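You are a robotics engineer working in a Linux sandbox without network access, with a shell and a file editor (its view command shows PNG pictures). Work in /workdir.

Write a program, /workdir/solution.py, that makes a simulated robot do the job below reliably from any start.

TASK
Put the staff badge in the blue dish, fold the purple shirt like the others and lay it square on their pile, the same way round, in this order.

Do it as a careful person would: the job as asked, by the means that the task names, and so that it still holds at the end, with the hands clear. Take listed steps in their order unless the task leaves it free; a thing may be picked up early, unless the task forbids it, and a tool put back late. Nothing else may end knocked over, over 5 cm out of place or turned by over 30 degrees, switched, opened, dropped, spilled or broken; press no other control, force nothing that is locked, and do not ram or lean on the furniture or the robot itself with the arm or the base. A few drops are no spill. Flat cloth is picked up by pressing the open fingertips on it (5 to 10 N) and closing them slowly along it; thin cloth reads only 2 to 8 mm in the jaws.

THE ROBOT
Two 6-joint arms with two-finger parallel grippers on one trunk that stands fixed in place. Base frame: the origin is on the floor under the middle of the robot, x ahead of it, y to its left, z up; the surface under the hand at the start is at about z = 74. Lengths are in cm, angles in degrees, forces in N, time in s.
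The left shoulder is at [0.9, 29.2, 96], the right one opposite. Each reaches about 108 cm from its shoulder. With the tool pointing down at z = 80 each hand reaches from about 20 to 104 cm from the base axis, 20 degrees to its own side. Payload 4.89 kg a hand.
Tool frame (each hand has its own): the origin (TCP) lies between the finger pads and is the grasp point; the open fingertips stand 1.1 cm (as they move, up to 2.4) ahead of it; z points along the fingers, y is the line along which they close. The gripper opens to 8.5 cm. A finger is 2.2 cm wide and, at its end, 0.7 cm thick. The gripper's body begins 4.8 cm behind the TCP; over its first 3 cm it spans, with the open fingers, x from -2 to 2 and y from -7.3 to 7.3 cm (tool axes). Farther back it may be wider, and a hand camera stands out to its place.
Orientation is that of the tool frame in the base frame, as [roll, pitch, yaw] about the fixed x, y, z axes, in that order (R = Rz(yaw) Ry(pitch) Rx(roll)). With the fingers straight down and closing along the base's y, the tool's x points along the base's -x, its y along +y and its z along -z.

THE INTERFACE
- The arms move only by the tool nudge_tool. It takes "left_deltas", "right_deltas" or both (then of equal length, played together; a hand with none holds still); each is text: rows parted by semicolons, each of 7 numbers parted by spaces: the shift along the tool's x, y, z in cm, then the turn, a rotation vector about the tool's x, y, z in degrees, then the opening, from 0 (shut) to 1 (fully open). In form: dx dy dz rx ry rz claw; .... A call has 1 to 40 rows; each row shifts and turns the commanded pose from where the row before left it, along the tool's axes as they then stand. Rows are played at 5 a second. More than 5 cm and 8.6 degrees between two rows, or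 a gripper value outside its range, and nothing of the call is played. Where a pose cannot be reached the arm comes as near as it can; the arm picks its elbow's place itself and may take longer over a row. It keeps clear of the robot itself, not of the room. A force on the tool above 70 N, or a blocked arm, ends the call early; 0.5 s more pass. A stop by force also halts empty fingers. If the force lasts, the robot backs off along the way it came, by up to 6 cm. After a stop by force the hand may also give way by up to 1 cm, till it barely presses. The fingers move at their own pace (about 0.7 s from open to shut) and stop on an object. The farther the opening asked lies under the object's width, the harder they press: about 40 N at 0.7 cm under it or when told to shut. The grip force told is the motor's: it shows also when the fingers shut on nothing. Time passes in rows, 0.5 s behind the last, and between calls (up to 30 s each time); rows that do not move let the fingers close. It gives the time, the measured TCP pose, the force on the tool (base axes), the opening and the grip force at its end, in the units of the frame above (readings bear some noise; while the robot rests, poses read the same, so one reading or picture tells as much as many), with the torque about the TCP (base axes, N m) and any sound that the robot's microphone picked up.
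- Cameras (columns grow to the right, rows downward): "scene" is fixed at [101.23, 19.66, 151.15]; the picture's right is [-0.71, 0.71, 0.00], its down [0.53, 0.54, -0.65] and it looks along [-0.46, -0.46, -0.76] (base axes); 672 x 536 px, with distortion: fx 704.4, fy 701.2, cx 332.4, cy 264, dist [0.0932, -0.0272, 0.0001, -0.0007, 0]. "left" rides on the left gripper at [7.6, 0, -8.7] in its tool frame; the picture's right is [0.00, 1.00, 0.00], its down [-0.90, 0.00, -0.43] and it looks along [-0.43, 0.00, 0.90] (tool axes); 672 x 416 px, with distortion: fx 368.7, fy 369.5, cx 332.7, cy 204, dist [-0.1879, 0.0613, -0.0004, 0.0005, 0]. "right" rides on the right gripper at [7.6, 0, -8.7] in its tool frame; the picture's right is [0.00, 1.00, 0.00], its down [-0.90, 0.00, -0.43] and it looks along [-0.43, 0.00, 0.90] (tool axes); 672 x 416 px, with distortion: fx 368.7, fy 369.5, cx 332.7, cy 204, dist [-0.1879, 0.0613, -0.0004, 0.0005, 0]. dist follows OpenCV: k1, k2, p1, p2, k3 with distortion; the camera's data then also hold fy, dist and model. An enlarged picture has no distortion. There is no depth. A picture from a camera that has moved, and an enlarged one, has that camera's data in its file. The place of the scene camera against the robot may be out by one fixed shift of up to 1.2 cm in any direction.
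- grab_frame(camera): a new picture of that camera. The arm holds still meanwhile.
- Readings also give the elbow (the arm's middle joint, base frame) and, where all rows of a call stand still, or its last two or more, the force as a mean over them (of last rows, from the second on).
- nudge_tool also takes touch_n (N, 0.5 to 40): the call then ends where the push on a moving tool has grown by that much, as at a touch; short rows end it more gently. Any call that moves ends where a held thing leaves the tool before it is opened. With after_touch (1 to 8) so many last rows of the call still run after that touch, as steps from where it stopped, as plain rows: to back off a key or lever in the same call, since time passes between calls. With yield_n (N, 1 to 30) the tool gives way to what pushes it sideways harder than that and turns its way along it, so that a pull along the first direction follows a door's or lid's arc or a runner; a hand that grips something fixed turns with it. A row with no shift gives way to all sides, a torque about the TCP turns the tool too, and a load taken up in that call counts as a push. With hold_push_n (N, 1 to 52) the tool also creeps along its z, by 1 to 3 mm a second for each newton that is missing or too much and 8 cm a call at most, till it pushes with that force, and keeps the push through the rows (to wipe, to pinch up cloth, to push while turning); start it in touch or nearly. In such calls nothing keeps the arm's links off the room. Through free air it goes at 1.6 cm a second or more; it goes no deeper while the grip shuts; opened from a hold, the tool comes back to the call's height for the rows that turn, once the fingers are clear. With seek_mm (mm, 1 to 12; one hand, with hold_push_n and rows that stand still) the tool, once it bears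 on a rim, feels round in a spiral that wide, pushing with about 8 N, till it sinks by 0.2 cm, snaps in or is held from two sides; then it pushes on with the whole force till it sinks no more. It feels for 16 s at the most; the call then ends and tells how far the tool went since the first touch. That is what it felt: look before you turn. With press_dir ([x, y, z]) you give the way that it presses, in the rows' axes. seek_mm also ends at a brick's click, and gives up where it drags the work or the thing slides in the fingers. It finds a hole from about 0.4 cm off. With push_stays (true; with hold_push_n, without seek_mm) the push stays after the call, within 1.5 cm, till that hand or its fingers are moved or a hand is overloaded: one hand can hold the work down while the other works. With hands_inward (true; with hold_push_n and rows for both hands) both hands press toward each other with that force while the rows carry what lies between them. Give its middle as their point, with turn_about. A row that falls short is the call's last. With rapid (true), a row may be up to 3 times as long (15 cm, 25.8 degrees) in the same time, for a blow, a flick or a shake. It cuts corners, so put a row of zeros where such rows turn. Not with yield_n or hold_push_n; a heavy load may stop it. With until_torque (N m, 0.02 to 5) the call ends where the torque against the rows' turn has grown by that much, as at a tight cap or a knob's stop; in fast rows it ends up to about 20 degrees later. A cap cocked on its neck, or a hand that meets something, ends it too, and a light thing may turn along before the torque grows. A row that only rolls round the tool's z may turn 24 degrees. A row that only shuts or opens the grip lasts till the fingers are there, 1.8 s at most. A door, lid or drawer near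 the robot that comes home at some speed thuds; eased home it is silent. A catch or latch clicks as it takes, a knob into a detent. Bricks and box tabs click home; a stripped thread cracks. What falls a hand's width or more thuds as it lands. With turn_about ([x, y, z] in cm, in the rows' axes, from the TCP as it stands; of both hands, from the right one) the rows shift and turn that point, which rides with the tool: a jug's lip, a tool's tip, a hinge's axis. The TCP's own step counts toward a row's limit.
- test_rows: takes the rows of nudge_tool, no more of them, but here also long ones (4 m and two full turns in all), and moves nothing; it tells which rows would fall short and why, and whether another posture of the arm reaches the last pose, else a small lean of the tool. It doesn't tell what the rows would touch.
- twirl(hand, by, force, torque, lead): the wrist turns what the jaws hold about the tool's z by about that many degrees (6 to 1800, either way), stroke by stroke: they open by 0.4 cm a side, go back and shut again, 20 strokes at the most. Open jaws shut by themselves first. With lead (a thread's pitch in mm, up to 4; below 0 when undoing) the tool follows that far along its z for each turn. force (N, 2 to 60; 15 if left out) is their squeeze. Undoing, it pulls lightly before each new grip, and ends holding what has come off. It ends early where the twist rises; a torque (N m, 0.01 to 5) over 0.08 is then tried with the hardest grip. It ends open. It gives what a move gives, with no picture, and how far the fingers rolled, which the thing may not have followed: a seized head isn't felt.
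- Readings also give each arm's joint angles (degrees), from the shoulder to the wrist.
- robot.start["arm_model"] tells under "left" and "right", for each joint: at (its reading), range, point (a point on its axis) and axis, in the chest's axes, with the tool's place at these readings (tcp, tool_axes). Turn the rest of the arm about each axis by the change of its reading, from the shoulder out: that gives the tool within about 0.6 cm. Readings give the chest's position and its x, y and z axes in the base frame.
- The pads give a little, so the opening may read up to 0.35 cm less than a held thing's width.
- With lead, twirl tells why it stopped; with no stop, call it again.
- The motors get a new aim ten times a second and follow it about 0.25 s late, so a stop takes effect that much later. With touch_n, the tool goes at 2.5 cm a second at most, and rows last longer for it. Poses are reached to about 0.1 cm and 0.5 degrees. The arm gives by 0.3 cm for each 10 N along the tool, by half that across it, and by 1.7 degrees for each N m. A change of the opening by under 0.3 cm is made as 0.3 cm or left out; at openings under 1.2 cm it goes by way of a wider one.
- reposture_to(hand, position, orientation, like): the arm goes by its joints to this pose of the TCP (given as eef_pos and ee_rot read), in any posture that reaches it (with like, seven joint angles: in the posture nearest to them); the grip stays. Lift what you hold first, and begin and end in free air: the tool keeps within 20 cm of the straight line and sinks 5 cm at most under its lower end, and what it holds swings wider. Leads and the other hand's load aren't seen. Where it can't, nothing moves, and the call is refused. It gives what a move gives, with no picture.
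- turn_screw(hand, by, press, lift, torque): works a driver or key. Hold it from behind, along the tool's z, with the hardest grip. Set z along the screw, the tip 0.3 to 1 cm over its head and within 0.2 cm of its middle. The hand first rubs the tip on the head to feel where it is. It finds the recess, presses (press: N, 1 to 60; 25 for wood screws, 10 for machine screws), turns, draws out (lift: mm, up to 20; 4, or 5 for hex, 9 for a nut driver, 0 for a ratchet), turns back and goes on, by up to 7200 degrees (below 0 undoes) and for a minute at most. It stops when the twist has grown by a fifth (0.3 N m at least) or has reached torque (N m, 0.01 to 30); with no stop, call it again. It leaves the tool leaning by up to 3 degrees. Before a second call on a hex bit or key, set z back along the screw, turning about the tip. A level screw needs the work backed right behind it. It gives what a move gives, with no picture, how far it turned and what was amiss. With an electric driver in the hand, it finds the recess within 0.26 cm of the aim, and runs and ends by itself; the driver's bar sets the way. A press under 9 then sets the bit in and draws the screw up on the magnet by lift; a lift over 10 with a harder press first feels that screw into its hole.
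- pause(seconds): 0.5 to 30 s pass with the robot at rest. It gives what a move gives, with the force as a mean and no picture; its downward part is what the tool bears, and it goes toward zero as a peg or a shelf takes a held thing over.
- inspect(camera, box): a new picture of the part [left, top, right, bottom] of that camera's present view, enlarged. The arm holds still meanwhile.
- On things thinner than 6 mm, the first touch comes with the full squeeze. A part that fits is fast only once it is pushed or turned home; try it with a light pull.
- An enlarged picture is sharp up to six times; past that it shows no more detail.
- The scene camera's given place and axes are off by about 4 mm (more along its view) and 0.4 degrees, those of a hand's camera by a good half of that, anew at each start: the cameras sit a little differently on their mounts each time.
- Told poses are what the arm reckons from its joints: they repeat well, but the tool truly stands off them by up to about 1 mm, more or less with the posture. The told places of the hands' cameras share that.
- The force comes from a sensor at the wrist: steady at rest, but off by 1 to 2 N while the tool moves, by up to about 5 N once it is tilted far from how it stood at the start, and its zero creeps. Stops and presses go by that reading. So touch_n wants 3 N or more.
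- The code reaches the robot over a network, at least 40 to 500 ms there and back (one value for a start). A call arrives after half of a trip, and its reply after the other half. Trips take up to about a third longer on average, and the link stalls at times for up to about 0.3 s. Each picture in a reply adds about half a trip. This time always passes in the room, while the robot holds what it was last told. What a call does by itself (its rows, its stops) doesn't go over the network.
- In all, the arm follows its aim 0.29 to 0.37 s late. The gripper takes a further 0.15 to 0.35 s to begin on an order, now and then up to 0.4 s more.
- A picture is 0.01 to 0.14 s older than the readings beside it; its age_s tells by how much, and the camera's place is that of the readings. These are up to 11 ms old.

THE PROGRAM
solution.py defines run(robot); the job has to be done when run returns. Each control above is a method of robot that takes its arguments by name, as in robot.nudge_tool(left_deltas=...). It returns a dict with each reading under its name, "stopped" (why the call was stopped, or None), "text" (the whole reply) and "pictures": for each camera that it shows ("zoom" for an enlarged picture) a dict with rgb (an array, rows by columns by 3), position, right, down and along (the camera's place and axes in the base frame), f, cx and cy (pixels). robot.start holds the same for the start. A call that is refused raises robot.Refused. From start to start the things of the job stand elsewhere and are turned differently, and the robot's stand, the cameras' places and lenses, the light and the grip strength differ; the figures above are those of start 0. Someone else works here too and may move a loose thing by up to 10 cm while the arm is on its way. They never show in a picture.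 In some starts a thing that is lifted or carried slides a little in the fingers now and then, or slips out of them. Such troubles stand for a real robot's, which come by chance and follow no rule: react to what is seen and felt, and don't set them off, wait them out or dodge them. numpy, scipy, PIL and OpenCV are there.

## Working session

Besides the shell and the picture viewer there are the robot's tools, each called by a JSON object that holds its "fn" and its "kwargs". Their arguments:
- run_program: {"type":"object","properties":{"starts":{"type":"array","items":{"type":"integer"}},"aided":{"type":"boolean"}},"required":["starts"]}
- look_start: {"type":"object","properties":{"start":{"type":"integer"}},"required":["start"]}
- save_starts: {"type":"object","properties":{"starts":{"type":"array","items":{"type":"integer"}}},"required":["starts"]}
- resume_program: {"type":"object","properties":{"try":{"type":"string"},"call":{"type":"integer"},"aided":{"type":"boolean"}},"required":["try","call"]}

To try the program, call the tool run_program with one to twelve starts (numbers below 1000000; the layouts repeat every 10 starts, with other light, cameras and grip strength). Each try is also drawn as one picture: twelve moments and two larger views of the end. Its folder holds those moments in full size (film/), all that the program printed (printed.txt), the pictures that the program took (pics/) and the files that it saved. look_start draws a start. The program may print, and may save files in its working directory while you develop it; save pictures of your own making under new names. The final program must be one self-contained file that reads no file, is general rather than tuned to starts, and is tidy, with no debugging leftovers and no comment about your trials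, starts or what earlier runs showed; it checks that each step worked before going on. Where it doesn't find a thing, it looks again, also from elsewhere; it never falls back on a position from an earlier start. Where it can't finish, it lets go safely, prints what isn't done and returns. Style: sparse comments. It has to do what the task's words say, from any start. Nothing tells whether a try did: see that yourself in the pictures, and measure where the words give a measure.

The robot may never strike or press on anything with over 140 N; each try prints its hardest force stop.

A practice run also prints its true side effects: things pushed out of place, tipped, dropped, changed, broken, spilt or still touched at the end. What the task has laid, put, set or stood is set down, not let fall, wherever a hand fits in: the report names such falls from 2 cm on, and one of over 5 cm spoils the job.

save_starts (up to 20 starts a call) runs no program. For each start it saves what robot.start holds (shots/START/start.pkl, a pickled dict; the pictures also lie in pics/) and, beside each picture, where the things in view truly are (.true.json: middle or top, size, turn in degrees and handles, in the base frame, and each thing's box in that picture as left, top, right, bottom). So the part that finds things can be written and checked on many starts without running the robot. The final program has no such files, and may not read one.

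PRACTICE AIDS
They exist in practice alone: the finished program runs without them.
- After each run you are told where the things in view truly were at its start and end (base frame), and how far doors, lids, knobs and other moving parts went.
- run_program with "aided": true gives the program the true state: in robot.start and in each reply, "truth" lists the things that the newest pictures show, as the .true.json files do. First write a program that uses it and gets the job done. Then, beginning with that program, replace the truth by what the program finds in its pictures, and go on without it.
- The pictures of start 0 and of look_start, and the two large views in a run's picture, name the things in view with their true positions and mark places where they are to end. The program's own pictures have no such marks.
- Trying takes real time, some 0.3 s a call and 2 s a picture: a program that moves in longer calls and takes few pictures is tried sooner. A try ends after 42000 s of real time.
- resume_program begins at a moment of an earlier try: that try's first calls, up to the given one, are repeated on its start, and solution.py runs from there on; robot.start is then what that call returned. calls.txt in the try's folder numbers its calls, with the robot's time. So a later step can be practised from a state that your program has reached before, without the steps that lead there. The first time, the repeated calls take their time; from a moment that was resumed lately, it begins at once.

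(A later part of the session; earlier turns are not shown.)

{"fn": "run_program", "kwargs": {"starts": [120,121,122,123,124,125,126,127,128,129,130,133], "aided": true}}

```text
start 120: the program ran to its end; ended at 247 s after 118 calls; force stops 0; side effects: none; picture: runs/026_start120/film.png
truly, at the start (base frame, cm): staff badge middle [69.8, -3.2, 74.8], turned -46.0 degrees; dish top [75.6, -47.1, 74.4], turned -110.0 degrees; purple work shirt middle [84.8, -19.8, 77.7], its own corners (two of the hem, then the upper outer ends) [[75.0, -23.8, 74.2], [84.3, -16.5, 74.3], [75.7, -8.5, 74.1], [80.0, -25.5, 74.1]], the middle of its top edge [95.5, -9.6, 74.2], 14% lying open; folded purple shirt middle [79.7, 28.9, 76.9], turned -89.0 degrees; folded purple shirt middle [81.5, 28.2, 74.9], turned -91.0 degrees
truly, at the end (base frame, cm): staff badge middle [75.5, -47.4, 75.2], turned -110.0 degrees; dish top [75.6, -47.1, 74.4], turned -110.0 degrees; purple work shirt middle [78.4, 29.5, 79.3], its own corners (two of the hem, then the upper outer ends) [[89.8, 31.0, 78.1], [93.0, 28.6, 78.1], [86.2, 36.2, 79.3], [81.9, 28.4, 78.0]], the middle of its top edge [97.2, 29.9, 78.4], 27% lying open; folded purple shirt middle [79.7, 28.9, 76.9], turned -89.0 degrees; blue dish middle [75.6, -47.1, 75.2], turned -110.0 degrees; folded purple shirt middle [81.5, 28.2, 74.9], turned -91.0 degrees
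71.3 -35.2 74.1) (68.3 9.4 74.1)) neck (57.8 -13.8 67.4) top 78.6
#76 t163 r6557 side hang || l (65.1 -5.6 128.9) w0.44 F(-0.8 -0.7 1.4) | r (77.6 -27.0 130.9) w0.51 F(0.3 1.4 -0.4)
    true own ((66.1 -2.6 130.4) (62.9 -3.0 87.4) (68.3 -11.4 75.4) (72.2 -9.9 116.8)) neck (68.0 -0.4 111.6) top 133.4
#81 t173 r7030 side laid || l (53.5 -12.4 78.4) w0.44 F(-0.1 -0.6 1.8) | r (64.1 -34.9 78.8) w0.51 F(-0.4 0.4 -0.6)
#84 t180 r7209 laid -16.5 (-0.1 -1.2 -2.5 -2.9 -3.2 -3.1 -2.4) (33.4 34.2 35.4 37.4 36.7 36.1 24.2) || l (53.3 36.1 106.0) w8.53 F(-0.1 -0.2 0.2) | r (77.6 -7.0 107.9) w8.53 F(-0.5 -0.1 -0.4)
#84 t180 r7209 cross (-16.5 -16.5 -15.8 -15.4 -15.2 -15.2) || l (53.3 36.1 106.0) w8.53 F(-0.1 -0.2 0.2) | r (77.6 -7.0 107.9) w8.53 F(-0.5 -0.1 -0.4)
#87 t190 r7490 pressed || l (79.6 1.4 74.5) w5.98 F(0.2 1.0 5.9) | r (89.9 -22.0 74.4) w5.20 F(-1.1 0.1 6.9)
#90 t197 r8020 crease {right:4.2, left:4.8} || l (77.0 -0.1 75.2) w0.37 F(0.5 -0.4 1.2) | r (87.7 -23.2 75.3) w0.71 F(-1.0 1.1 -0.4)
#93 t203 r8402 pressed || l (79.2 0.9 74.5) w7.31 F(-1.2 0.3 5.6) | r (87.6 -23.2 75.3) w0.71 F(-1.3 0.7 0.8)
#96 t208 r8765 crease {right:4.2, left:6.1} || l (76.0 -0.9 75.4) w0.71 F(-0.3 0.5 2.3) | r (87.7 -23.2 75.3) w0.71 F(-0.6 0.7 0.6)
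#96 t208 r8765 shoulder 33.7 || l (76.0 -0.9 75.4) w0.71 F(-0.3 0.5 2.3) | r (87.7 -23.2 75.3) w0.71 F(-0.6 0.7 0.6)
#97 t209 r8871 raised || l (74.3 -1.9 80.4) w0.68 F(-0.1 0.5 0.1) | r (85.9 -24.2 80.2) w0.68 F(-1.5 -0.2 -0.4)
    true own ((58.7 -14.0 58.7) (67.4 -0.4 74.2) (67.5 -12.8 74.1) (65.9 -13.8 76.2)) neck (63.9 2.4 74.4) top 84.0
#101 t215 r9241 lifted || l (65.5 -7.5 110.1) w0.68 F(-0.1 0.4 -0.7) | r (73.9 -30.6 111.3) w0.68 F(-0.9 0.5 0.0)
#105 t224 r9666 swung || l (90.8 24.3 124.1) w0.65 F(-0.9 -0.9 0.1) | r (66.1 23.5 125.1) w0.68 F(0.4 0.9 -2.0)
    true own ((91.6 22.5 88.9) (95.3 23.1 115.0) (87.4 22.9 106.6) (82.5 28.1 80.4)) neck (97.7 25.0 114.2) top 127.7
#113 t238 r10239 draped || l (89.4 19.3 79.8) w0.65 F(0.3 1.2 -2.3) | r (64.9 17.4 79.7) w0.68 F(0.4 3.2 -2.0)
#118 t247 r10359 top ((79.6 29.0) 38.0 28.0 0.0 0.9) ((79.6 28.9) 37.6 27.4 1.6 0.9) ((79.1 28.5) 35.4 27.2 1.7 0.9) (76.1 28.5) (75.2 29.4) || l (71.8 28.6 115.5) w8.53 F(0.3 0.6 0.0) | r (57.9 -24.6 104.1) w8.53 F(-0.9 1.2 -0.3)
    true own ((89.8 31.0 78.1) (93.0 28.6 78.1) (86.2 36.2 79.3) (81.9 28.4 78.0)) neck (97.2 29.9 78.4) top 82.0
#118 t247 r10359 end || l (71.8 28.6 115.5) w8.53 F(0.3 0.6 0.0) | r (57.9 -24.6 104.1) w8.53 F(-0.9 1.2 -0.3)

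start 121: the program ran to its end; ended at 223 s after 119 calls; force stops 0; side effects: ws tee is still touched; picture: runs/026_start121/film.png
truly, at the start (base frame, cm): staff badge middle [70.0, 4.0, 74.8], turned -5.0 degrees; dish top [75.1, -51.5, 74.4], turned -85.0 degrees; purple work shirt middle [84.8, -19.8, 77.7], its own corners (two of the hem, then the upper outer ends) [[75.0, -23.8, 74.2], [84.3, -16.5, 74.3], [75.7, -8.5, 74.1], [80.0, -25.5, 74.1]], the middle of its top edge [95.5, -9.6, 74.2], 14% lying open; folded purple shirt middle [79.7, 28.9, 76.9], turned -89.0 degrees; blue dish middle [75.1, -51.5, 75.2], turned -85.0 degrees; folded purple shirt middle [81.5, 28.2, 74.9], turned -91.0 degrees
truly, at the end (base frame, cm): staff badge middle [75.3, -51.5, 75.2], turned -85.0 degrees; dish top [75.1, -51.5, 74.4], turned -85.0 degrees; purple work shirt middle [67.2, -7.1, 134.0], its own corners (two of the hem, then the upper outer ends) [[63.7, -11.6, 98.0], [58.0, -8.7, 120.1], [65.1, -6.5, 167.0], [72.8, -0.6, 107.2]], the middle of its top edge [59.7, -6.8, 140.8], 7% lying open; folded purple shirt middle [79.7, 28.9, 76.9], turned -89.0 degrees
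(66.1 -7.0 170.0) w0.41 F(1.9 2.5 -2.4)
#58 t110 r4279 catch (74.9 -1.8 106.0) (-3.0 0.5) (75.7 -2.5 109.7) || l (75.4 8.0 114.7) w8.53 F(0.7 -2.5 0.6) | r (66.0 -7.0 170.1) w0.41 F(1.5 2.5 -2.7)
#62 t120 r4740 span 62.3 || l (72.0 20.0 133.9) w0.32 F(1.2 -7.1 -0.4) | r (71.9 -43.9 134.1) w0.41 F(1.0 5.1 -0.5)
#64 t123 r4887 hem down 0.1 || l (52.0 19.3 118.9) w0.32 F(1.4 -5.7 -0.2) | r (52.0 -43.1 118.7) w0.41 F(0.8 3.9 -0.7)
    WARN #67 right row 5/6 m -1.4 (63.7 -6.4 170.0) (36.4 39.3 0.0 129.3 141.4 0.0) spare -1.1 right -26.0
#73 t137 r5610 tips (((69.6 -14.4 99.5) 5.8 -60.9) ((76.0 -3.5 106.0) 8.5 -88.8)) || l (53.2 15.3 118.7) w8.53 F(1.6 -3.6 0.8) | r (66.0 -7.0 169.9) w0.41 F(2.0 2.3 -2.5)
#75 t140 r5732 catch (75.5 -3.5 106.0) (-1.8 0.0) (77.6 -4.1 109.6) || l (75.8 6.3 114.6) w8.53 F(0.9 -2.1 0.3) | r (65.9 -7.1 170.0) w0.41 F(1.5 2.4 -2.3)
#79 t150 r6408 span 62.4 || l (72.0 20.2 133.9) w0.32 F(1.3 -7.0 -0.2) | r (71.8 -43.7 134.0) w0.41 F(0.6 4.9 -0.9)
#81 t153 r6580 hem down 0.1 || l (52.0 19.3 118.7) w0.32 F(1.9 -5.7 0.2) | r (52.1 -43.1 118.8) w0.41 F(0.9 3.5 -0.6)
#90 t168 r7227 tips (((75.2 -9.9 99.7) 3.8 -51.8) ((71.5 2.3 106.0) 5.8 -43.8)) || l (53.2 15.2 118.6) w8.48 F(1.8 -4.5 1.6) | r (66.2 -6.9 170.0) w0.41 F(1.5 2.8 -2.7)
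#92 t170 r7298 catch (71.4 2.1 106.0) (-1.2 0.2) (73.5 3.3 109.6) || l (64.4 9.1 114.5) w8.48 F(1.5 -4.2 1.4) | r (66.1 -7.0 170.1) w0.41 F(0.5 2.4 -2.8)
#96 t181 r7888 span 64.7 || l (72.0 21.3 134.0) w0.20 F(0.9 -6.3 -0.1) | r (72.1 -45.0 134.1) w0.41 F(0.8 4.1 -1.1)
#98 t184 r8017 hem down 0.0 || l (52.1 20.3 118.6) w0.20 F(1.8 -5.0 0.0) | r (52.0 -44.3 118.8) w0.41 F(0.9 3.0 -1.1)
#107 t198 r8605 tips (((67.6 -15.3 98.8) 6.5 -63.5) ((73.3 -0.3 105.5) 3.2 -67.4)) || l (53.1 15.3 118.8) w8.53 F(1.3 -4.5 0.9) | r (65.9 -7.1 170.1) w0.41 F(1.6 3.1 -2.3)
#109 t201 r8715 catch (73.1 -0.4 105.5) (-3.5 0.8) (73.5 -1.0 109.1) || l (69.6 8.8 114.0) w8.53 F(0.8 -3.4 0.4) | r (65.9 -7.1 170.1) w0.41 F(1.5 2.9 -3.4)
#113 t211 r9277 span 63.2 || l (72.1 20.6 134.0) w0.28 F(1.4 -6.7 -0.5) | r (72.0 -44.2 134.2) w0.41 F(1.3 4.7 -1.2)
#115 t214 r9401 hem down 0.0 || l (52.0 19.5 118.8) w0.24 F(1.6 -5.4 0.0) | r (52.1 -43.6 118.7) w0.41 F(1.2 3.5 -0.9)
TROUBLE the shirt could not be spread by its cuffs
    true own ((64.1 -11.4 97.9) (57.8 -8.2 120.1) (65.1 -6.5 167.0) (73.0 -0.4 107.3)) neck (59.5 -6.5 140.8) top 172.5
#119 t222 r9713 end || l (69.2 8.9 115.5) w8.53 F(1.6 -3.9 0.9) | r (65.9 -7.0 169.9) w0.36 F(2.0 2.4 -2.8)

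start 122: the program ran to its end; ended at 243 s after 123 calls; force stops 0; side effects: none; picture: runs/026_start122/film.png
truly, at the start (base frame, cm): staff badge middle [76.8, -7.5, 74.8], turned -28.0 degrees; dish top [82.4, -46.5, 74.4], turned -69.0 degrees; purple work shirt middle [89.8, -24.8, 77.7], its own corners (two of the hem, then the upper outer ends) [[80.0, -28.8, 74.2], [89.3, -21.5, 74.3], [80.7, -13.5, 74.1], [85.0, -30.5, 74.1]], the middle of its top edge [100.5, -14.6, 74.2], 14% lying open; blue dish middle [82.4, -46.5, 75.2], turned -69.0 degrees
truly, at the end (base frame, cm): staff badge middle [82.1, -46.7, 75.2], turned -69.0 degrees; dish top [82.4, -46.5, 74.4], turned -69.0 degrees; purple work shirt middle [81.3, 24.6, 79.3], its own corners (two of the hem, then the upper outer ends) [[92.1, 21.3, 78.1], [98.1, 20.8, 78.1], [89.6, 28.3, 78.8], [84.2, 22.8, 78.0]], the middle of its top edge [100.0, 26.9, 78.1], 27% lying open; blue dish middle [82.4, -46.5, 75.2], turned -69.0 degrees; folded purple shirt middle [84.7, 23.9, 76.9], turned -89.0 degrees; folded purple shirt middle [86.5, 23.2, 74.9], turned -91.0 degrees
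(64.5 -0.5 74.7) w0.48 F(1.6 1.6 4.3) | r (88.7 4.4 74.4) w5.55 F(0.0 -0.1 4.0)
#80 t159 r5785 corner || l (64.5 -0.5 74.6) w0.48 F(1.6 1.5 4.4) | r (88.8 1.6 75.2) w0.67 F(0.7 0.3 0.0)
    true own ((61.2 3.3 70.8) (63.0 -39.4 69.5) (72.5 -39.7 74.1) (77.5 6.0 74.1)) neck (61.3 -15.9 67.9) top 78.0
#86 t168 r6593 side hang || l (70.4 -10.4 128.5) w0.37 F(-1.8 1.5 -2.8) | r (82.4 -31.1 132.0) w0.67 F(0.4 0.4 -1.2)
    true own ((71.7 -5.8 128.8) (68.6 -5.4 89.1) (74.7 -16.2 75.9) (80.0 -19.6 116.1)) neck (73.4 -5.5 112.3) top 134.3
#91 t179 r7129 side laid || l (58.8 -17.1 78.3) w0.37 F(-1.2 1.5 -2.2) | r (67.7 -39.6 78.9) w0.63 F(0.6 0.0 0.0)
#94 t187 r7303 laid -15.7 (-0.8 -1.8 -2.4 -3.5 -4.2 -3.5 0.6) (30.8 32.6 33.1 34.0 35.4 34.4 26.3) || l (58.4 31.1 106.1) w8.47 F(0.3 -0.2 -0.2) | r (80.7 -11.6 108.3) w8.47 F(0.0 -0.3 0.0)
#94 t187 r7303 cross (-16.3 -15.7 -15.3 -14.7 -14.1 -13.8) || l (58.4 31.1 106.1) w8.47 F(0.3 -0.2 -0.2) | r (80.7 -11.6 108.3) w8.47 F(0.0 -0.3 0.0)
#97 t198 r7695 pressed || l (84.9 -2.1 74.5) w6.29 F(-0.4 0.0 3.9) | r (94.9 -25.4 74.5) w5.29 F(-1.2 0.2 8.6)
#100 t203 r8070 crease {right:4.2, left:5.2} || l (82.2 -3.6 75.3) w0.70 F(0.3 -0.4 -0.3) | r (92.7 -26.7 75.1) w0.67 F(0.5 0.5 1.4)
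#100 t203 r8070 shoulder 32.2 || l (82.2 -3.6 75.3) w0.70 F(0.3 -0.4 -0.3) | r (92.7 -26.7 75.1) w0.67 F(0.5 0.5 1.4)
#101 t205 r8175 raised || l (80.4 -4.6 80.3) w0.67 F(0.3 -0.7 -0.7) | r (91.1 -27.7 80.0) w0.67 F(0.0 -0.2 -1.1)
    true own ((63.0 -16.4 56.6) (78.1 -1.3 74.2) (75.3 -16.2 74.1) (73.7 -22.6 76.2)) neck (68.7 -3.7 74.5) top 83.2
#105 t209 r8430 lifted || l (71.0 -10.6 110.7) w0.67 F(0.4 0.1 -1.7) | r (79.6 -33.8 111.2) w0.67 F(-0.5 -0.3 -0.8)
#110 t220 r9090 swung || l (96.5 19.6 124.7) w0.63 F(-1.0 0.6 -1.6) | r (71.8 18.9 125.3) w0.63 F(0.8 0.7 -1.3)
    true own ((92.4 14.9 85.6) (100.0 16.6 118.1) (90.0 19.0 108.9) (84.0 23.0 78.5)) neck (99.9 22.5 112.3) top 127.8
#118 t235 r9930 draped || l (95.1 13.9 79.8) w0.63 F(0.3 -0.1 0.5) | r (70.4 12.5 79.8) w0.63 F(-0.1 0.9 0.1)
#123 t243 r10066 top ((82.9 24.2) 37.2 28.0 0.0 0.9) ((83.0 24.3) 37.1 27.5 0.7 0.9) ((84.1 23.7) 35.2 27.4 1.8 0.9) (79.1 26.0) (80.1 24.0) || l (76.9 23.7 115.7) w8.51 F(0.1 -0.2 -0.8) | r (63.1 -27.9 103.9) w8.51 F(0.4 0.5 -0.6)
    true own ((92.1 21.3 78.1) (98.1 20.8 78.1) (89.6 28.3 78.8) (84.2 22.8 78.0)) neck (100.0 26.9 78.1) top 82.1
#123 t243 r10066 end || l (76.9 23.7 115.7) w8.51 F(0.1 -0.2 -0.8) | r (63.1 -27.9 103.9) w8.51 F(0.4 0.5 -0.6)

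start 123: the program ran to its end; ended at 242 s after 114 calls; force stops 0; side effects: none; picture: runs/026_start123/film.png
truly, at the start (base frame, cm): staff badge middle [76.8, -11.8, 74.8], turned -6.0 degrees; dish top [90.5, -54.2, 74.4], turned -88.0 degrees; purple work shirt middle [89.8, -34.8, 77.7], its own corners (two of the hem, then the upper outer ends) [[80.0, -38.8, 74.2], [89.3, -31.5, 74.3], [80.7, -23.5, 74.1], [85.0, -40.5, 74.1]], the middle of its top edge [100.5, -24.6, 74.2], 14% lying open
truly, at the end (base frame, cm): staff badge middle [90.4, -54.1, 75.2], turned -88.0 degrees; dish top [90.5, -54.2, 74.4], turned -88.0 degrees; purple work shirt middle [83.1, 14.1, 79.2], its own corners (two of the hem, then the upper outer ends) [[95.3, 15.9, 78.1], [97.2, 11.7, 78.1], [89.9, 21.7, 78.9], [89.1, 12.1, 78.0]], the middle of its top edge [101.8, 13.7, 78.1], 27% lying open; folded purple shirt middle [84.7, 13.9, 76.9], turned -89.0 degrees; folded purple shirt middle [86.5, 13.2, 74.9], turned -91.0 degrees; blue dish middle [90.5, -54.2, 75.2], turned -88.0 degrees
l (64.4 -9.6 74.5) w0.49 F(1.2 -2.2 4.4) | r (88.2 -7.7 74.3) w6.97 F(-0.5 -0.1 4.4)
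#72 t159 r6041 corner || l (64.4 -9.6 74.5) w0.49 F(1.3 -2.0 4.7) | r (88.2 -11.3 75.0) w0.65 F(-0.4 0.5 -0.3)
    true own ((60.6 -5.0 74.4) (63.1 -50.7 74.4) (74.8 -49.2 74.1) (68.4 -3.0 75.8)) neck (61.5 -28.1 65.8) top 78.8
#77 t168 r6724 side hang || l (70.4 -20.4 129.2) w0.43 F(1.5 -3.1 2.2) | r (82.1 -40.7 128.9) w0.65 F(0.1 2.0 -1.5)
    true own ((69.8 -17.1 134.3) (69.1 -17.9 87.1) (72.8 -27.1 75.4) (75.5 -19.1 119.1)) neck (73.1 -12.9 110.0) top 134.4
#82 t178 r7234 side laid || l (57.9 -27.6 78.5) w0.43 F(1.7 -2.4 3.1) | r (70.0 -47.7 78.5) w0.59 F(0.8 0.3 -0.3)
#85 t185 r7588 laid -15.3 (0.9 -0.4 -1.6 -1.9 -1.9 -1.8 -1.6) (34.6 35.3 37.5 37.4 37.1 33.3 21.2) || l (58.3 21.4 106.2) w8.51 F(0.3 0.0 0.0) | r (82.2 -21.3 107.9) w8.51 F(0.6 -0.6 0.0)
#85 t185 r7588 cross (-15.6 -15.2 -14.3 -13.7 -13.4 -12.9) || l (58.3 21.4 106.2) w8.51 F(0.3 0.0 0.0) | r (82.2 -21.3 107.9) w8.51 F(0.6 -0.6 0.0)
#88 t196 r7938 pressed || l (82.8 -12.5 74.7) w5.69 F(-0.7 1.4 10.7) | r (93.2 -35.7 74.5) w5.27 F(-0.3 -0.1 8.0)
#91 t202 r8355 crease {right:4.2, left:4.6} || l (80.4 -14.0 75.2) w0.76 F(1.4 0.3 1.8) | r (90.9 -37.0 75.1) w0.72 F(0.7 0.4 1.3)
#91 t202 r8355 shoulder 34.9 || l (80.4 -14.0 75.2) w0.76 F(1.4 0.3 1.8) | r (90.9 -37.0 75.1) w0.72 F(0.7 0.4 1.3)
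#92 t203 r8440 raised || l (78.6 -15.0 80.2) w0.76 F(0.6 0.3 -0.2) | r (89.2 -38.0 80.1) w0.72 F(0.7 0.4 0.0)
    true own ((64.7 -26.9 57.3) (72.6 -14.7 74.2) (71.7 -27.9 74.1) (66.0 -24.1 75.7)) neck (68.4 -10.0 74.3) top 83.4
#96 t209 r8811 lifted || l (69.2 -20.8 110.9) w0.76 F(0.6 -0.4 0.2) | r (77.7 -44.2 111.2) w0.72 F(0.8 0.5 -0.2)
#101 t218 r9374 swung || l (95.0 9.6 124.8) w0.72 F(-0.2 -1.0 2.1) | r (70.3 9.0 125.1) w0.68 F(1.7 -2.2 -2.0)
    true own ((97.3 7.9 89.8) (98.6 7.9 117.5) (91.6 9.0 106.5) (89.5 11.3 80.2)) neck (101.9 9.9 115.9) top 128.5
#109 t234 r10112 draped || l (93.6 3.5 79.7) w0.72 F(-0.7 1.7 1.6) | r (68.8 2.6 79.6) w0.68 F(1.3 -2.2 -0.9)
#114 t242 r10232 top ((84.1 14.2) 37.7 28.4 1.1 0.9) ((84.3 14.2) 37.6 27.8 2.6 0.9) ((83.8 13.8) 35.4 27.4 1.4 0.9) (80.5 12.5) (79.9 12.8) || l (74.8 13.7 115.8) w8.51 F(-0.3 0.5 -0.6) | r (63.1 -37.8 104.0) w8.51 F(0.8 0.4 -0.2)
    true own ((95.3 15.9 78.1) (97.2 11.7 78.1) (89.9 21.7 78.9) (89.1 12.1 78.0)) neck (101.8 13.7 78.1) top 81.7
#114 t242 r10232 end || l (74.8 13.7 115.8) w8.51 F(-0.3 0.5 -0.6) | r (63.1 -37.8 104.0) w8.51 F(0.8 0.4 -0.2)

start 124: the program ran to its end; ended at 214 s after 113 calls; force stops 0; side effects: none; picture: runs/026_start124/film.png
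truly, at the start (base frame, cm): staff badge middle [66.2, -13.0, 74.8], turned -9.0 degrees; dish top [85.0, -55.2, 74.4], turned -58.0 degrees; purple work shirt middle [84.8, -29.8, 77.7], its own corners (two of the hem, then the upper outer ends) [[75.0, -33.8, 74.2], [84.3, -26.5, 74.3], [75.7, -18.5, 74.1], [80.0, -35.5, 74.1]], the middle of its top edge [95.5, -19.6, 74.2], 14% lying open; folded purple shirt middle [79.7, 18.9, 76.9], turned -89.0 degrees; folded purple shirt middle [81.5, 18.2, 74.9], turned -91.0 degrees; blue dish middle [85.0, -55.2, 75.2], turned -58.0 degrees
truly, at the end (base frame, cm): purple work shirt middle [78.9, 19.4, 79.1], its own corners (two of the hem, then the upper outer ends) [[92.7, 20.5, 78.1], [93.9, 16.0, 78.1], [84.8, 26.6, 79.6], [84.4, 15.7, 78.0]], the middle of its top edge [96.7, 19.2, 78.1], 27% lying open; folded purple shirt middle [79.7, 18.9, 76.9], turned -89.0 degrees; folded purple shirt middle [81.5, 18.2, 74.9], turned -91.0 degrees
.5 -5.5 74.5) w0.48 F(0.0 0.2 -0.2) | r (83.0 -1.2 74.3) w6.99 F(-0.5 0.3 4.6)
#71 t143 r5634 corner || l (59.4 -5.5 74.5) w0.48 F(-0.2 -0.2 0.4) | r (82.9 -4.7 75.0) w0.59 F(-0.1 1.4 -0.4)
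    true own ((54.9 -2.3 72.5) (57.2 -45.3 71.9) (68.7 -41.9 74.1) (66.9 2.6 74.1)) neck (56.7 -21.5 66.8) top 78.4
#77 t152 r6371 side hang || l (65.1 -15.5 128.9) w0.48 F(-0.1 0.6 -2.0) | r (76.8 -35.6 130.9) w0.55 F(-1.3 1.0 -1.1)
    true own ((64.8 -11.3 131.7) (60.9 -11.4 87.5) (67.1 -20.2 76.3) (72.3 -19.1 118.4)) neck (65.5 -8.5 111.9) top 133.7
#82 t161 r6917 side laid || l (53.6 -22.1 78.3) w0.48 F(0.0 1.4 -1.1) | r (63.5 -43.1 78.7) w0.55 F(0.0 0.9 -0.2)
#85 t167 r7068 laid -15.2 (-0.2 -0.7 -0.9 -1.0 -1.2 -1.1 -0.7) (34.1 34.5 35.0 36.6 35.5 32.2 20.1) || l (53.4 26.5 106.2) w8.51 F(-1.1 0.2 -0.6) | r (77.0 -16.0 107.9) w8.51 F(-0.5 -0.1 -0.7)
#85 t167 r7068 cross (-15.1 -15.2 -15.0 -14.6 -14.4 -14.3) || l (53.4 26.5 106.2) w8.51 F(-1.1 0.2 -0.6) | r (77.0 -16.0 107.9) w8.51 F(-0.5 -0.1 -0.7)
#88 t177 r7257 pressed || l (77.2 -7.4 74.4) w5.33 F(-0.7 1.0 4.6) | r (88.9 -29.9 74.5) w5.29 F(-0.2 1.2 8.1)
#91 t182 r7728 crease {right:4.2, left:4.2} || l (75.0 -8.7 75.2) w0.67 F(0.4 0.2 1.2) | r (86.7 -31.1 75.2) w0.70 F(0.1 1.9 0.2)
#91 t182 r7728 shoulder 34.4 || l (75.0 -8.7 75.2) w0.67 F(0.4 0.2 1.2) | r (86.7 -31.1 75.2) w0.70 F(0.1 1.9 0.2)
#92 t183 r7811 raised || l (73.2 -9.7 80.2) w0.67 F(-0.4 1.2 -1.1) | r (84.9 -32.2 80.1) w0.70 F(0.6 0.2 -0.5)
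    true own ((59.8 -20.1 56.2) (67.4 -7.9 74.2) (66.3 -20.5 74.1) (58.1 -34.4 52.6)) neck (62.3 -6.9 74.3) top 83.1
#96 t188 r8051 lifted || l (64.5 -15.3 111.1) w0.67 F(0.1 0.5 -1.1) | r (72.9 -38.6 111.2) w0.70 F(0.4 1.0 -0.8)
#100 t195 r8416 swung || l (90.7 13.8 125.0) w0.63 F(-0.4 0.0 -1.0) | r (65.9 13.1 125.1) w0.67 F(-0.9 0.2 1.5)
    true own ((94.7 10.4 89.4) (95.9 10.9 117.5) (85.9 11.6 106.5) (84.2 16.0 79.7)) neck (97.9 14.0 115.0) top 128.2
#108 t207 r9235 draped || l (89.3 8.4 79.9) w0.63 F(-1.6 -0.3 -0.5) | r (64.5 7.6 79.8) w0.67 F(-2.4 0.4 3.6)
#113 t214 r9416 top ((79.8 18.8) 35.2 27.0 0.0 0.9) ((79.7 18.8) 35.2 26.4 1.4 0.9) ((79.2 18.6) 34.7 26.8 1.6 0.9) (75.9 17.3) (75.2 17.8) || l (71.8 18.5 115.5) w8.51 F(-1.3 1.3 0.6) | r (58.2 -33.2 104.1) w8.51 F(-0.8 -0.2 -0.1)
    true own ((92.7 20.5 78.1) (93.9 16.0 78.1) (84.8 26.6 79.6) (84.4 15.7 78.0)) neck (96.7 19.2 78.1) top 81.9
#113 t214 r9416 end || l (71.8 18.5 115.5) w8.51 F(-1.3 1.3 0.6) | r (58.2 -33.2 104.1) w8.51 F(-0.8 -0.2 -0.1)

start 125: the program ran to its end; ended at 223 s after 114 calls; force stops 0; side effects: none; picture: runs/026_start125/film.png
truly, at the start (base frame, cm): staff badge middle [69.8, -4.0, 74.8], turned -6.0 degrees; dish top [84.7, -45.4, 74.4], turned -66.0 degrees; purple work shirt middle [84.8, -19.8, 77.7], its own corners (two of the hem, then the upper outer ends) [[75.0, -23.8, 74.2], [84.3, -16.5, 74.3], [75.7, -8.5, 74.1], [80.0, -25.5, 74.1]], the middle of its top edge [95.5, -9.6, 74.2], 14% lying open
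truly, at the end (base frame, cm): staff badge middle [84.6, -45.3, 75.2], turned -65.0 degrees; dish top [84.7, -45.4, 74.4], turned -66.0 degrees; purple work shirt middle [77.8, 29.4, 79.1], its own corners (two of the hem, then the upper outer ends) [[89.0, 31.6, 78.2], [90.1, 27.8, 78.1], [86.2, 35.6, 78.9], [83.8, 25.8, 78.0]], the middle of its top edge [97.1, 29.8, 78.1], 29% lying open; folded purple shirt middle [79.7, 28.9, 76.9], turned -89.0 degrees; folded purple shirt middle [81.5, 28.2, 74.9], turned -91.0 degrees
4974 pressed || l (59.4 4.3 74.5) w0.53 F(-1.3 -0.5 1.0) | r (83.2 7.7 74.4) w7.03 F(0.4 0.0 4.7)
#72 t148 r5380 corner || l (59.4 4.3 74.5) w0.53 F(-1.5 -0.2 0.8) | r (83.1 4.1 75.1) w0.72 F(0.8 0.4 1.1)
    true own ((55.5 8.5 74.4) (58.2 -36.6 72.1) (68.3 -35.7 74.1) (59.0 7.8 74.7)) neck (57.6 -13.4 66.5) top 78.2
#78 t157 r5960 side hang || l (65.3 -5.5 129.3) w0.49 F(-1.3 -1.7 -1.4) | r (77.0 -25.8 130.4) w0.68 F(1.1 0.5 1.1)
    true own ((64.2 -2.3 134.1) (62.3 -2.8 87.3) (66.8 -9.2 75.5) (66.3 -5.9 132.8)) neck (67.1 2.0 110.9) top 134.6
#83 t166 r6718 side laid || l (53.0 -12.6 78.3) w0.49 F(-1.2 -1.5 -0.4) | r (63.8 -33.5 78.6) w0.68 F(0.2 0.8 0.9)
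#86 t172 r6896 laid -14.0 (0.9 0.1 -0.6 -1.2 -1.3 -1.6 -1.1) (33.9 34.8 36.0 37.1 36.2 30.3 18.3) || l (53.3 36.3 106.0) w8.51 F(-0.2 0.1 0.1) | r (77.1 -6.4 107.9) w8.47 F(0.0 0.7 -0.2)
#86 t172 r6896 cross (-14.0 -14.2 -13.5 -13.0 -12.8 -12.6) || l (53.3 36.3 106.0) w8.51 F(-0.2 0.1 0.1) | r (77.1 -6.4 107.9) w8.47 F(0.0 0.7 -0.2)
#89 t183 r7101 pressed || l (76.9 3.5 74.5) w5.28 F(-0.1 0.2 5.0) | r (87.5 -19.6 74.5) w5.28 F(-1.0 -0.1 6.8)
#92 t188 r7551 crease {right:4.2, left:4.2} || l (74.6 2.1 75.2) w0.61 F(0.9 0.1 1.1) | r (85.2 -20.9 75.2) w0.72 F(-0.4 1.1 1.2)
#92 t188 r7551 shoulder 34.2 || l (74.6 2.1 75.2) w0.61 F(0.9 0.1 1.1) | r (85.2 -20.9 75.2) w0.72 F(-0.4 1.1 1.2)
#93 t189 r7712 raised || l (72.9 1.1 80.2) w0.53 F(0.2 -0.6 -0.5) | r (83.5 -21.9 80.2) w0.72 F(-0.8 0.4 -0.9)
    true own ((59.6 -12.6 56.0) (66.3 -0.1 74.2) (64.6 -10.1 74.1) (58.4 -22.1 50.1)) neck (61.8 2.2 76.0) top 83.2
#97 t194 r7986 lifted || l (63.6 -4.8 111.3) w0.53 F(-0.3 -0.8 -0.6) | r (72.0 -28.1 111.2) w0.72 F(-0.6 0.5 -0.5)
#101 t202 r8417 swung || l (90.5 24.3 125.1) w0.49 F(-1.8 -0.5 -1.3) | r (65.8 23.6 125.0) w0.68 F(1.1 -0.9 0.6)
    true own ((89.5 22.1 87.7) (93.1 22.9 115.2) (87.4 22.6 107.3) (83.7 27.5 79.3)) neck (97.8 26.7 114.3) top 128.5
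#109 t215 r9308 draped || l (89.0 18.2 79.7) w0.49 F(0.0 1.1 -1.3) | r (64.3 17.5 79.6) w0.68 F(0.1 -0.7 2.1)
#114 t222 r9458 top ((78.6 29.1) 37.4 28.5 1.0 0.9) ((78.7 29.2) 37.4 27.7 1.6 0.9) ((78.9 28.6) 35.3 27.3 1.5 0.9) (75.9 29.4) (75.0 29.7) || l (71.6 28.7 115.5) w8.51 F(-0.1 -0.2 -0.4) | r (58.0 -23.8 104.0) w8.51 F(-0.2 0.4 0.2)
    true own ((89.0 31.6 78.2) (90.1 27.8 78.1) (86.2 35.6 78.9) (83.8 25.8 78.0)) neck (97.1 29.8 78.1) top 81.4
#114 t222 r9458 end || l (71.6 28.7 115.5) w8.51 F(-0.1 -0.2 -0.4) | r (58.0 -23.8 104.0) w8.51 F(-0.2 0.4 0.2)

start 126: the program ran to its end; ended at 224 s after 113 calls; force stops 0; side effects: none; picture: runs/026_start126/film.png
truly, at the start (base frame, cm): staff badge middle [75.8, -9.6, 74.8], turned -33.0 degrees; dish top [77.6, -58.3, 74.4], turned -86.0 degrees; purple work shirt middle [84.8, -29.8, 77.7], its own corners (two of the hem, then the upper outer ends) [[75.0, -33.8, 74.2], [84.3, -26.5, 74.3], [75.7, -18.5, 74.1], [80.0, -35.5, 74.1]], the middle of its top edge [95.5, -19.6, 74.2], 14% lying open; folded purple shirt middle [79.7, 18.9, 76.9], turned -89.0 degrees; folded purple shirt middle [81.5, 18.2, 74.9], turned -91.0 degrees
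truly, at the end (base frame, cm): staff badge middle [77.5, -58.5, 75.2], turned -86.0 degrees; dish top [77.6, -58.3, 74.4], turned -86.0 degrees; purple work shirt middle [78.6, 18.9, 79.1], its own corners (two of the hem, then the upper outer ends) [[91.8, 21.5, 78.1], [91.6, 17.1, 78.1], [86.2, 25.0, 79.0], [84.1, 16.6, 78.0]], the middle of its top edge [96.9, 20.1, 78.1], 27% lying open; folded purple shirt middle [79.7, 18.9, 76.9], turned -89.0 degrees; folded purple shirt middle [81.5, 18.2, 74.9], turned -91.0 degrees; blue dish middle [77.6, -58.3, 75.2], turned -86.0 degrees
 -4.6 74.5) w0.45 F(-0.3 -2.5 1.7) | r (83.3 -5.7 74.3) w7.05 F(0.8 0.0 3.6)
#71 t145 r5877 corner || l (59.5 -4.6 74.5) w0.45 F(0.5 -2.5 1.5) | r (83.1 -9.2 75.0) w0.72 F(-0.4 0.5 -0.8)
    true own ((54.9 -1.6 75.6) (57.7 -47.3 72.6) (66.5 -46.5 74.5) (62.2 -0.4 75.4)) neck (57.2 -20.9 65.5) top 78.9
#76 t152 r6586 side hang || l (65.3 -15.6 131.3) w0.45 F(1.2 -5.0 2.5) | r (77.0 -35.7 127.9) w0.69 F(-0.1 0.1 -0.5)
    true own ((63.8 -12.0 135.4) (61.8 -12.7 87.2) (65.7 -18.8 77.2) (69.0 -15.9 131.6)) neck (65.4 -8.0 113.3) top 135.4
#81 t162 r7097 side laid || l (51.4 -23.6 78.8) w0.45 F(1.9 -4.8 3.8) | r (65.9 -42.1 78.4) w0.69 F(0.0 1.0 -0.2)
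#84 t169 r7281 laid -14.5 (0.8 0.1 -0.2 -0.4 -0.4 -0.5 -0.4) (34.5 34.8 35.6 37.1 36.9 29.7 17.6) || l (53.3 26.2 106.2) w8.52 F(0.0 -0.1 -0.2) | r (77.1 -16.3 107.9) w8.52 F(0.4 -0.3 -0.5)
#84 t169 r7281 cross (-14.8 -14.4 -13.9 -13.6 -13.6 -13.4) || l (53.3 26.2 106.2) w8.52 F(0.0 -0.1 -0.2) | r (77.1 -16.3 107.9) w8.52 F(0.4 -0.3 -0.5)
#87 t180 r7719 pressed || l (76.3 -7.5 74.5) w5.19 F(-0.8 0.3 6.1) | r (87.9 -29.9 74.4) w5.31 F(0.2 0.0 4.1)
#90 t185 r8111 crease {right:4.2, left:4.2} || l (73.9 -8.7 75.3) w0.63 F(0.4 -0.9 1.3) | r (85.6 -31.2 75.3) w0.72 F(0.3 0.9 -0.6)
#90 t185 r8111 shoulder 34.6 || l (73.9 -8.7 75.3) w0.63 F(0.4 -0.9 1.3) | r (85.6 -31.2 75.3) w0.72 F(0.3 0.9 -0.6)
#91 t187 r8227 raised || l (72.2 -9.6 80.1) w0.63 F(0.6 -1.5 -0.4) | r (83.9 -32.3 80.3) w0.72 F(-0.6 0.7 -0.8)
    true own ((60.2 -22.2 56.3) (67.0 -9.5 74.2) (62.8 -19.7 74.1) (57.3 -35.1 51.3)) neck (60.2 -6.8 74.3) top 83.1
#95 t192 r8507 lifted || l (63.4 -15.3 111.2) w0.63 F(0.5 -0.3 -1.2) | r (71.9 -38.6 111.3) w0.72 F(0.8 -0.2 -1.2)
#100 t201 r9137 swung || l (90.7 14.1 125.3) w0.60 F(-1.3 -1.9 -0.2) | r (65.8 13.5 125.2) w0.69 F(1.7 -0.4 -1.8)
    true own ((93.6 12.4 90.5) (93.9 12.4 117.4) (88.2 12.8 108.0) (84.4 17.0 79.3)) neck (97.9 13.7 114.4) top 128.9
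#108 t216 r9949 draped || l (89.2 8.2 79.9) w0.60 F(-0.8 1.3 -1.5) | r (64.4 7.5 79.9) w0.69 F(1.4 0.9 -1.4)
#113 t224 r10055 top ((79.6 18.7) 36.5 27.5 1.1 0.9) ((79.8 18.7) 36.4 26.8 1.9 0.9) ((79.2 18.6) 35.0 27.1 1.5 0.9) (76.4 18.1) (75.3 17.6) || l (72.0 18.6 115.5) w8.52 F(0.1 -0.2 -0.3) | r (58.0 -34.6 104.1) w8.52 F(0.0 0.3 -0.4)
    true own ((91.8 21.5 78.1) (91.6 17.1 78.1) (86.2 25.0 79.0) (84.1 16.6 78.0)) neck (96.9 20.1 78.1) top 81.5
#113 t224 r10055 end || l (72.0 18.6 115.5) w8.52 F(0.1 -0.2 -0.3) | r (58.0 -34.6 104.1) w8.52 F(0.0 0.3 -0.4)

start 127: the program ran to its end; ended at 267 s after 113 calls; force stops 0; side effects: none; picture: runs/026_start127/film.png
truly, at the start (base frame, cm): staff badge middle [72.7, -4.9, 74.8], turned -2.0 degrees; dish top [90.7, -51.1, 74.4], turned -86.0 degrees; purple work shirt middle [89.8, -24.8, 77.7], its own corners (two of the hem, then the upper outer ends) [[80.0, -28.8, 74.2], [89.3, -21.5, 74.3], [80.7, -13.5, 74.1], [85.0, -30.5, 74.1]], the middle of its top edge [100.5, -14.6, 74.2], 14% lying open; folded purple shirt middle [84.7, 23.9, 76.9], turned -89.0 degrees
truly, at the end (base frame, cm): staff badge middle [91.0, -51.1, 75.2], turned -86.0 degrees; purple work shirt middle [82.7, 24.3, 79.0], its own corners (two of the hem, then the upper outer ends) [[96.7, 27.7, 78.1], [98.4, 20.9, 78.1], [87.2, 33.9, 79.6], [89.7, 22.5, 78.0]], the middle of its top edge [100.3, 19.9, 78.1], 27% lying open; folded purple shirt middle [84.7, 23.9, 76.9], turned -89.0 degrees; folded purple shirt middle [86.5, 23.2, 74.9], turned -91.0 degrees
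 || l (64.5 -3.2 74.6) w0.48 F(-1.1 -0.4 0.8) | r (88.1 1.0 74.3) w6.92 F(-0.3 0.4 0.6)
#72 t175 r6157 corner || l (64.5 -3.2 74.6) w0.48 F(-1.3 -0.3 1.2) | r (88.2 -2.5 75.2) w0.64 F(-0.3 -0.2 0.2)
    true own ((61.2 1.7 73.2) (62.4 -43.1 70.6) (76.2 -42.4 74.2) (66.4 4.6 75.1)) neck (61.3 -21.0 67.4) top 78.3
#77 t185 r6832 side hang || l (70.3 -10.6 127.7) w0.48 F(-2.3 -2.4 -1.7) | r (81.9 -30.8 129.7) w0.60 F(-0.3 0.6 -1.1)
    true own ((70.7 -7.5 130.3) (68.2 -5.4 88.0) (73.7 -18.0 74.3) (78.1 -13.1 117.3)) neck (69.8 -3.5 109.2) top 132.5
#82 t195 r7313 side laid || l (59.5 -16.8 78.3) w0.48 F(-0.9 -1.3 -0.9) | r (69.5 -38.0 78.7) w0.52 F(0.8 0.5 0.4)
#85 t202 r7688 laid -15.0 (0.3 0.1 0.0 0.0 0.2 0.2 0.3) (34.9 36.2 35.3 34.8 34.7 30.4 18.2) || l (58.5 31.2 106.3) w8.53 F(0.4 0.4 1.0) | r (80.5 -11.4 108.3) w8.53 F(0.2 0.0 -0.2)
#85 t202 r7688 cross (-15.0 -15.2 -14.8 -14.4 -14.2 -14.2) || l (58.5 31.2 106.3) w8.53 F(0.4 0.4 1.0) | r (80.5 -11.4 108.3) w8.53 F(0.2 0.0 -0.2)
#88 t214 r7947 pressed || l (80.9 -3.3 74.4) w5.19 F(0.6 -0.4 5.0) | r (93.5 -25.4 74.4) w5.36 F(-0.1 0.8 5.8)
#91 t220 r8357 crease {right:4.2, left:4.2} || l (78.6 -4.6 75.2) w0.76 F(1.5 0.1 1.6) | r (91.3 -26.6 75.2) w0.71 F(0.4 1.1 1.6)
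#91 t220 r8357 shoulder 35.4 || l (78.6 -4.6 75.2) w0.76 F(1.5 0.1 1.6) | r (91.3 -26.6 75.2) w0.71 F(0.4 1.1 1.6)
#92 t221 r8468 raised || l (76.9 -5.7 80.2) w0.71 F(0.6 0.0 0.6) | r (89.5 -27.6 80.1) w0.71 F(-0.3 0.8 -0.1)
    true own ((64.1 -18.7 57.6) (70.5 -3.5 74.2) (71.3 -19.5 74.3) (70.3 -17.1 76.6)) neck (69.3 -1.6 75.1) top 83.3
#96 t228 r8975 lifted || l (68.6 -10.9 111.2) w0.71 F(-0.5 -0.2 -0.7) | r (77.1 -34.2 111.3) w0.71 F(-0.2 0.6 -0.4)
#100 t239 r9544 swung || l (94.7 19.0 124.7) w0.71 F(-2.2 -1.9 -0.8) | r (69.8 18.6 124.7) w0.69 F(1.2 -0.4 -2.1)
    true own ((98.2 18.9 90.9) (100.3 17.7 117.6) (88.2 17.2 103.3) (89.7 23.2 82.5)) neck (100.9 21.6 119.0) top 128.8
#108 t255 r10230 draped || l (93.3 13.0 79.4) w0.71 F(0.2 2.9 1.8) | r (68.4 12.7 79.3) w0.69 F(-0.4 0.1 -1.0)
#113 t266 r10392 top ((83.3 23.9) 34.7 28.4 -1.0 0.9) ((83.2 23.9) 35.0 27.8 0.2 0.9) ((83.7 23.5) 35.0 27.1 0.8 0.9) (79.5 19.8) (79.8 23.8) || l (76.4 23.5 115.7) w8.53 F(0.5 -0.5 0.5) | r (63.1 -29.8 104.1) w8.53 F(0.5 -0.3 0.2)
    true own ((96.7 27.7 78.1) (98.4 20.9 78.1) (87.2 33.9 79.6) (89.7 22.5 78.0)) neck (100.3 19.9 78.1) top 81.7
#113 t266 r10392 end || l (76.4 23.5 115.7) w8.53 F(0.5 -0.5 0.5) | r (63.1 -29.8 104.1) w8.53 F(0.5 -0.3 0.2)

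start 128: the program ran to its end; ended at 214 s after 113 calls; force stops 0; side effects: none; picture: runs/026_start128/film.png
truly, at the start (base frame, cm): staff badge middle [68.3, -11.7, 74.8], turned -20.0 degrees; dish top [80.0, -58.9, 74.4], turned -119.0 degrees; purple work shirt middle [84.8, -29.8, 77.7], its own corners (two of the hem, then the upper outer ends) [[75.0, -33.8, 74.2], [84.3, -26.5, 74.3], [75.7, -18.5, 74.1], [80.0, -35.5, 74.1]], the middle of its top edge [95.5, -19.6, 74.2], 14% lying open; folded purple shirt middle [79.7, 18.9, 76.9], turned -89.0 degrees; folded purple shirt middle [81.5, 18.2, 74.9], turned -91.0 degrees
truly, at the end (base frame, cm): staff badge middle [79.8, -59.0, 75.2], turned -119.0 degrees; dish top [80.0, -58.9, 74.4], turned -119.0 degrees; purple work shirt middle [77.9, 19.1, 79.1], its own corners (two of the hem, then the upper outer ends) [[89.8, 19.9, 78.1], [92.3, 16.2, 78.1], [84.0, 26.7, 79.1], [85.4, 16.6, 78.0]], the middle of its top edge [97.2, 17.6, 78.2], 28% lying open; folded purple shirt middle [79.7, 18.9, 76.9], turned -89.0 degrees; folded purple shirt middle [81.5, 18.2, 74.9], turned -91.0 degrees; blue dish middle [80.0, -58.9, 75.2], turned -119.0 degrees
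ssed || l (59.4 -5.6 74.6) w0.52 F(2.8 -1.8 3.0) | r (82.9 -3.6 74.3) w6.97 F(-0.5 -0.5 4.8)
#71 t142 r5530 corner || l (59.4 -5.6 74.6) w0.52 F(3.3 -1.9 3.0) | r (82.9 -7.1 75.1) w0.65 F(-0.3 0.7 -0.2)
    true own ((56.8 -2.5 73.9) (57.1 -46.6 74.1) (67.6 -44.2 75.0) (64.7 1.9 74.4)) neck (57.9 -25.2 64.7) top 78.3
#77 t151 r6168 side hang || l (65.2 -15.7 130.5) w0.49 F(0.9 -1.8 -2.2) | r (76.9 -35.7 130.3) w0.59 F(-0.2 1.1 -1.1)
    true own ((65.9 -13.9 133.9) (60.7 -12.1 88.3) (68.7 -20.7 75.1) (71.2 -13.5 122.9)) neck (69.9 -9.5 109.6) top 135.1
#82 t160 r6785 side laid || l (52.1 -23.3 78.6) w0.52 F(1.6 -1.3 -1.3) | r (63.9 -43.2 78.6) w0.59 F(0.2 0.5 0.0)
#85 t166 r6957 laid -13.6 (1.0 0.1 -0.6 -1.0 -1.2 -1.2 -0.7) (34.9 35.5 36.6 35.0 33.9 30.9 18.8) || l (53.3 26.2 106.3) w8.51 F(-0.1 0.2 1.0) | r (77.1 -16.4 108.1) w8.51 F(0.4 -0.1 0.3)
#85 t166 r6957 cross (-14.1 -13.6 -13.0 -12.5 -12.2 -11.9) || l (53.3 26.2 106.3) w8.51 F(-0.1 0.2 1.0) | r (77.1 -16.4 108.1) w8.51 F(0.4 -0.1 0.3)
#88 t177 r7161 pressed || l (76.6 -6.4 74.5) w5.20 F(-1.1 0.9 5.3) | r (87.2 -29.4 74.5) w5.20 F(-0.2 0.5 5.4)
#91 t181 r7542 crease {right:4.2, left:4.2} || l (74.3 -7.7 75.3) w0.56 F(0.7 0.0 2.0) | r (85.0 -30.8 75.3) w0.76 F(0.7 1.0 1.1)
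#91 t181 r7542 shoulder 35.1 || l (74.3 -7.7 75.3) w0.56 F(0.7 0.0 2.0) | r (85.0 -30.8 75.3) w0.76 F(0.7 1.0 1.1)
#92 t182 r7659 raised || l (72.5 -8.7 80.3) w0.56 F(0.8 -0.9 -0.6) | r (83.2 -31.8 80.3) w0.76 F(0.1 0.8 -0.1)
    true own ((59.8 -21.1 55.4) (66.2 -7.8 74.2) (66.5 -21.6 74.1) (57.0 -28.7 50.9)) neck (65.3 -8.8 75.9) top 83.4
#96 t187 r7941 lifted || l (63.2 -14.6 111.2) w0.56 F(0.2 -0.1 -1.1) | r (71.8 -37.9 111.3) w0.72 F(-0.2 0.6 -0.6)
#100 t194 r8339 swung || l (90.1 14.0 125.1) w0.56 F(1.1 -1.5 -1.3) | r (65.4 13.4 125.1) w0.68 F(-0.1 0.4 -1.4)
    true own ((91.4 11.6 88.6) (94.6 12.6 117.6) (85.0 11.7 105.9) (85.7 15.4 80.6)) neck (96.4 16.9 116.5) top 128.4
#108 t206 r9252 draped || l (88.6 8.0 79.8) w0.56 F(0.3 2.1 2.5) | r (63.8 7.5 79.7) w0.68 F(-1.7 1.2 -0.7)
#113 t214 r9406 top ((79.2 18.5) 37.0 27.5 0.0 0.9) ((79.2 18.4) 36.9 27.3 0.2 0.9) ((78.9 18.5) 35.2 27.1 1.2 0.9) (75.4 15.7) (74.9 17.4) || l (71.5 18.5 115.7) w8.48 F(0.4 -0.1 0.1) | r (58.1 -34.9 104.1) w8.51 F(0.3 0.5 0.1)
    true own ((89.8 19.9 78.1) (92.3 16.2 78.1) (84.0 26.7 79.1) (85.4 16.6 78.0)) neck (97.2 17.6 78.2) top 81.9
#113 t214 r9406 end || l (71.5 18.5 115.7) w8.48 F(0.4 -0.1 0.1) | r (58.1 -34.9 104.1) w8.51 F(0.3 0.5 0.1)

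start 129: the program ran to its end; ended at 217 s after 113 calls; force stops 0; side effects: none; picture: runs/026_start129/film.png
truly, at the start (base frame, cm): staff badge middle [71.5, -3.0, 74.8], turned 7.0 degrees; dish top [85.1, -52.9, 74.4], turned -81.0 degrees; purple work shirt middle [84.8, -29.8, 77.7], its own corners (two of the hem, then the upper outer ends) [[75.0, -33.8, 74.2], [84.3, -26.5, 74.3], [75.7, -18.5, 74.1], [80.0, -35.5, 74.1]], the middle of its top edge [95.5, -19.6, 74.2], 14% lying open; folded purple shirt middle [79.7, 18.9, 76.9], turned -89.0 degrees; blue dish middle [85.1, -52.9, 75.2], turned -81.0 degrees; folded purple shirt middle [81.5, 18.2, 74.9], turned -91.0 degrees
truly, at the end (base frame, cm): staff badge middle [85.0, -53.1, 75.2], turned -81.0 degrees; dish top [85.1, -52.9, 74.4], turned -81.0 degrees; purple work shirt middle [78.3, 19.5, 79.2], its own corners (two of the hem, then the upper outer ends) [[92.0, 21.6, 78.1], [92.7, 15.7, 78.1], [83.8, 26.4, 79.7], [84.3, 17.4, 78.0]], the middle of its top edge [96.6, 19.2, 78.4], 27% lying open; folded purple shirt middle [79.7, 18.9, 76.9], turned -89.0 degrees; folded purple shirt middle [81.5, 18.2, 74.9], turned -91.0 degrees
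l (59.3 -3.0 74.4) w0.40 F(1.8 -0.5 3.8) | r (82.6 -3.1 74.3) w6.96 F(-1.3 -1.4 4.8)
#72 t145 r5470 corner || l (59.3 -3.0 74.4) w0.40 F(2.4 -0.5 3.7) | r (82.6 -6.6 75.1) w0.76 F(-0.5 -0.2 0.0)
    true own ((55.3 -1.3 74.8) (58.2 -45.3 72.7) (69.1 -42.5 74.1) (67.8 1.9 75.4)) neck (57.5 -21.7 64.5) top 79.0
#77 t153 r6053 side hang || l (65.3 -15.4 131.1) w0.40 F(1.1 0.7 1.1) | r (76.6 -35.2 128.9) w0.68 F(-0.1 -0.2 -0.6)
    true own ((64.7 -12.2 133.9) (65.1 -11.6 87.6) (68.6 -22.5 75.5) (72.0 -14.6 121.1)) neck (70.6 -9.7 110.4) top 135.1
#82 t163 r6717 side laid || l (51.2 -23.4 78.7) w0.40 F(1.5 1.0 1.7) | r (64.7 -42.2 78.4) w0.68 F(0.2 0.4 -0.4)
#85 t169 r6914 laid -15.8 (1.0 -0.5 -1.7 -2.3 -2.5 -2.3 -2.0) (34.1 34.8 35.1 34.9 34.5 34.1 23.5) || l (53.3 26.5 106.0) w8.52 F(-0.2 -0.5 1.0) | r (76.9 -16.0 108.0) w8.52 F(0.2 -0.7 -0.2)
#85 t169 r6914 cross (-15.7 -15.8 -15.0 -14.3 -13.5 -12.6) || l (53.3 26.5 106.0) w8.52 F(-0.2 -0.5 1.0) | r (76.9 -16.0 108.0) w8.52 F(0.2 -0.7 -0.2)
#88 t179 r7089 pressed || l (78.0 -7.5 74.5) w6.48 F(-0.2 0.2 5.3) | r (88.1 -30.9 74.5) w5.20 F(-0.8 -0.5 5.5)
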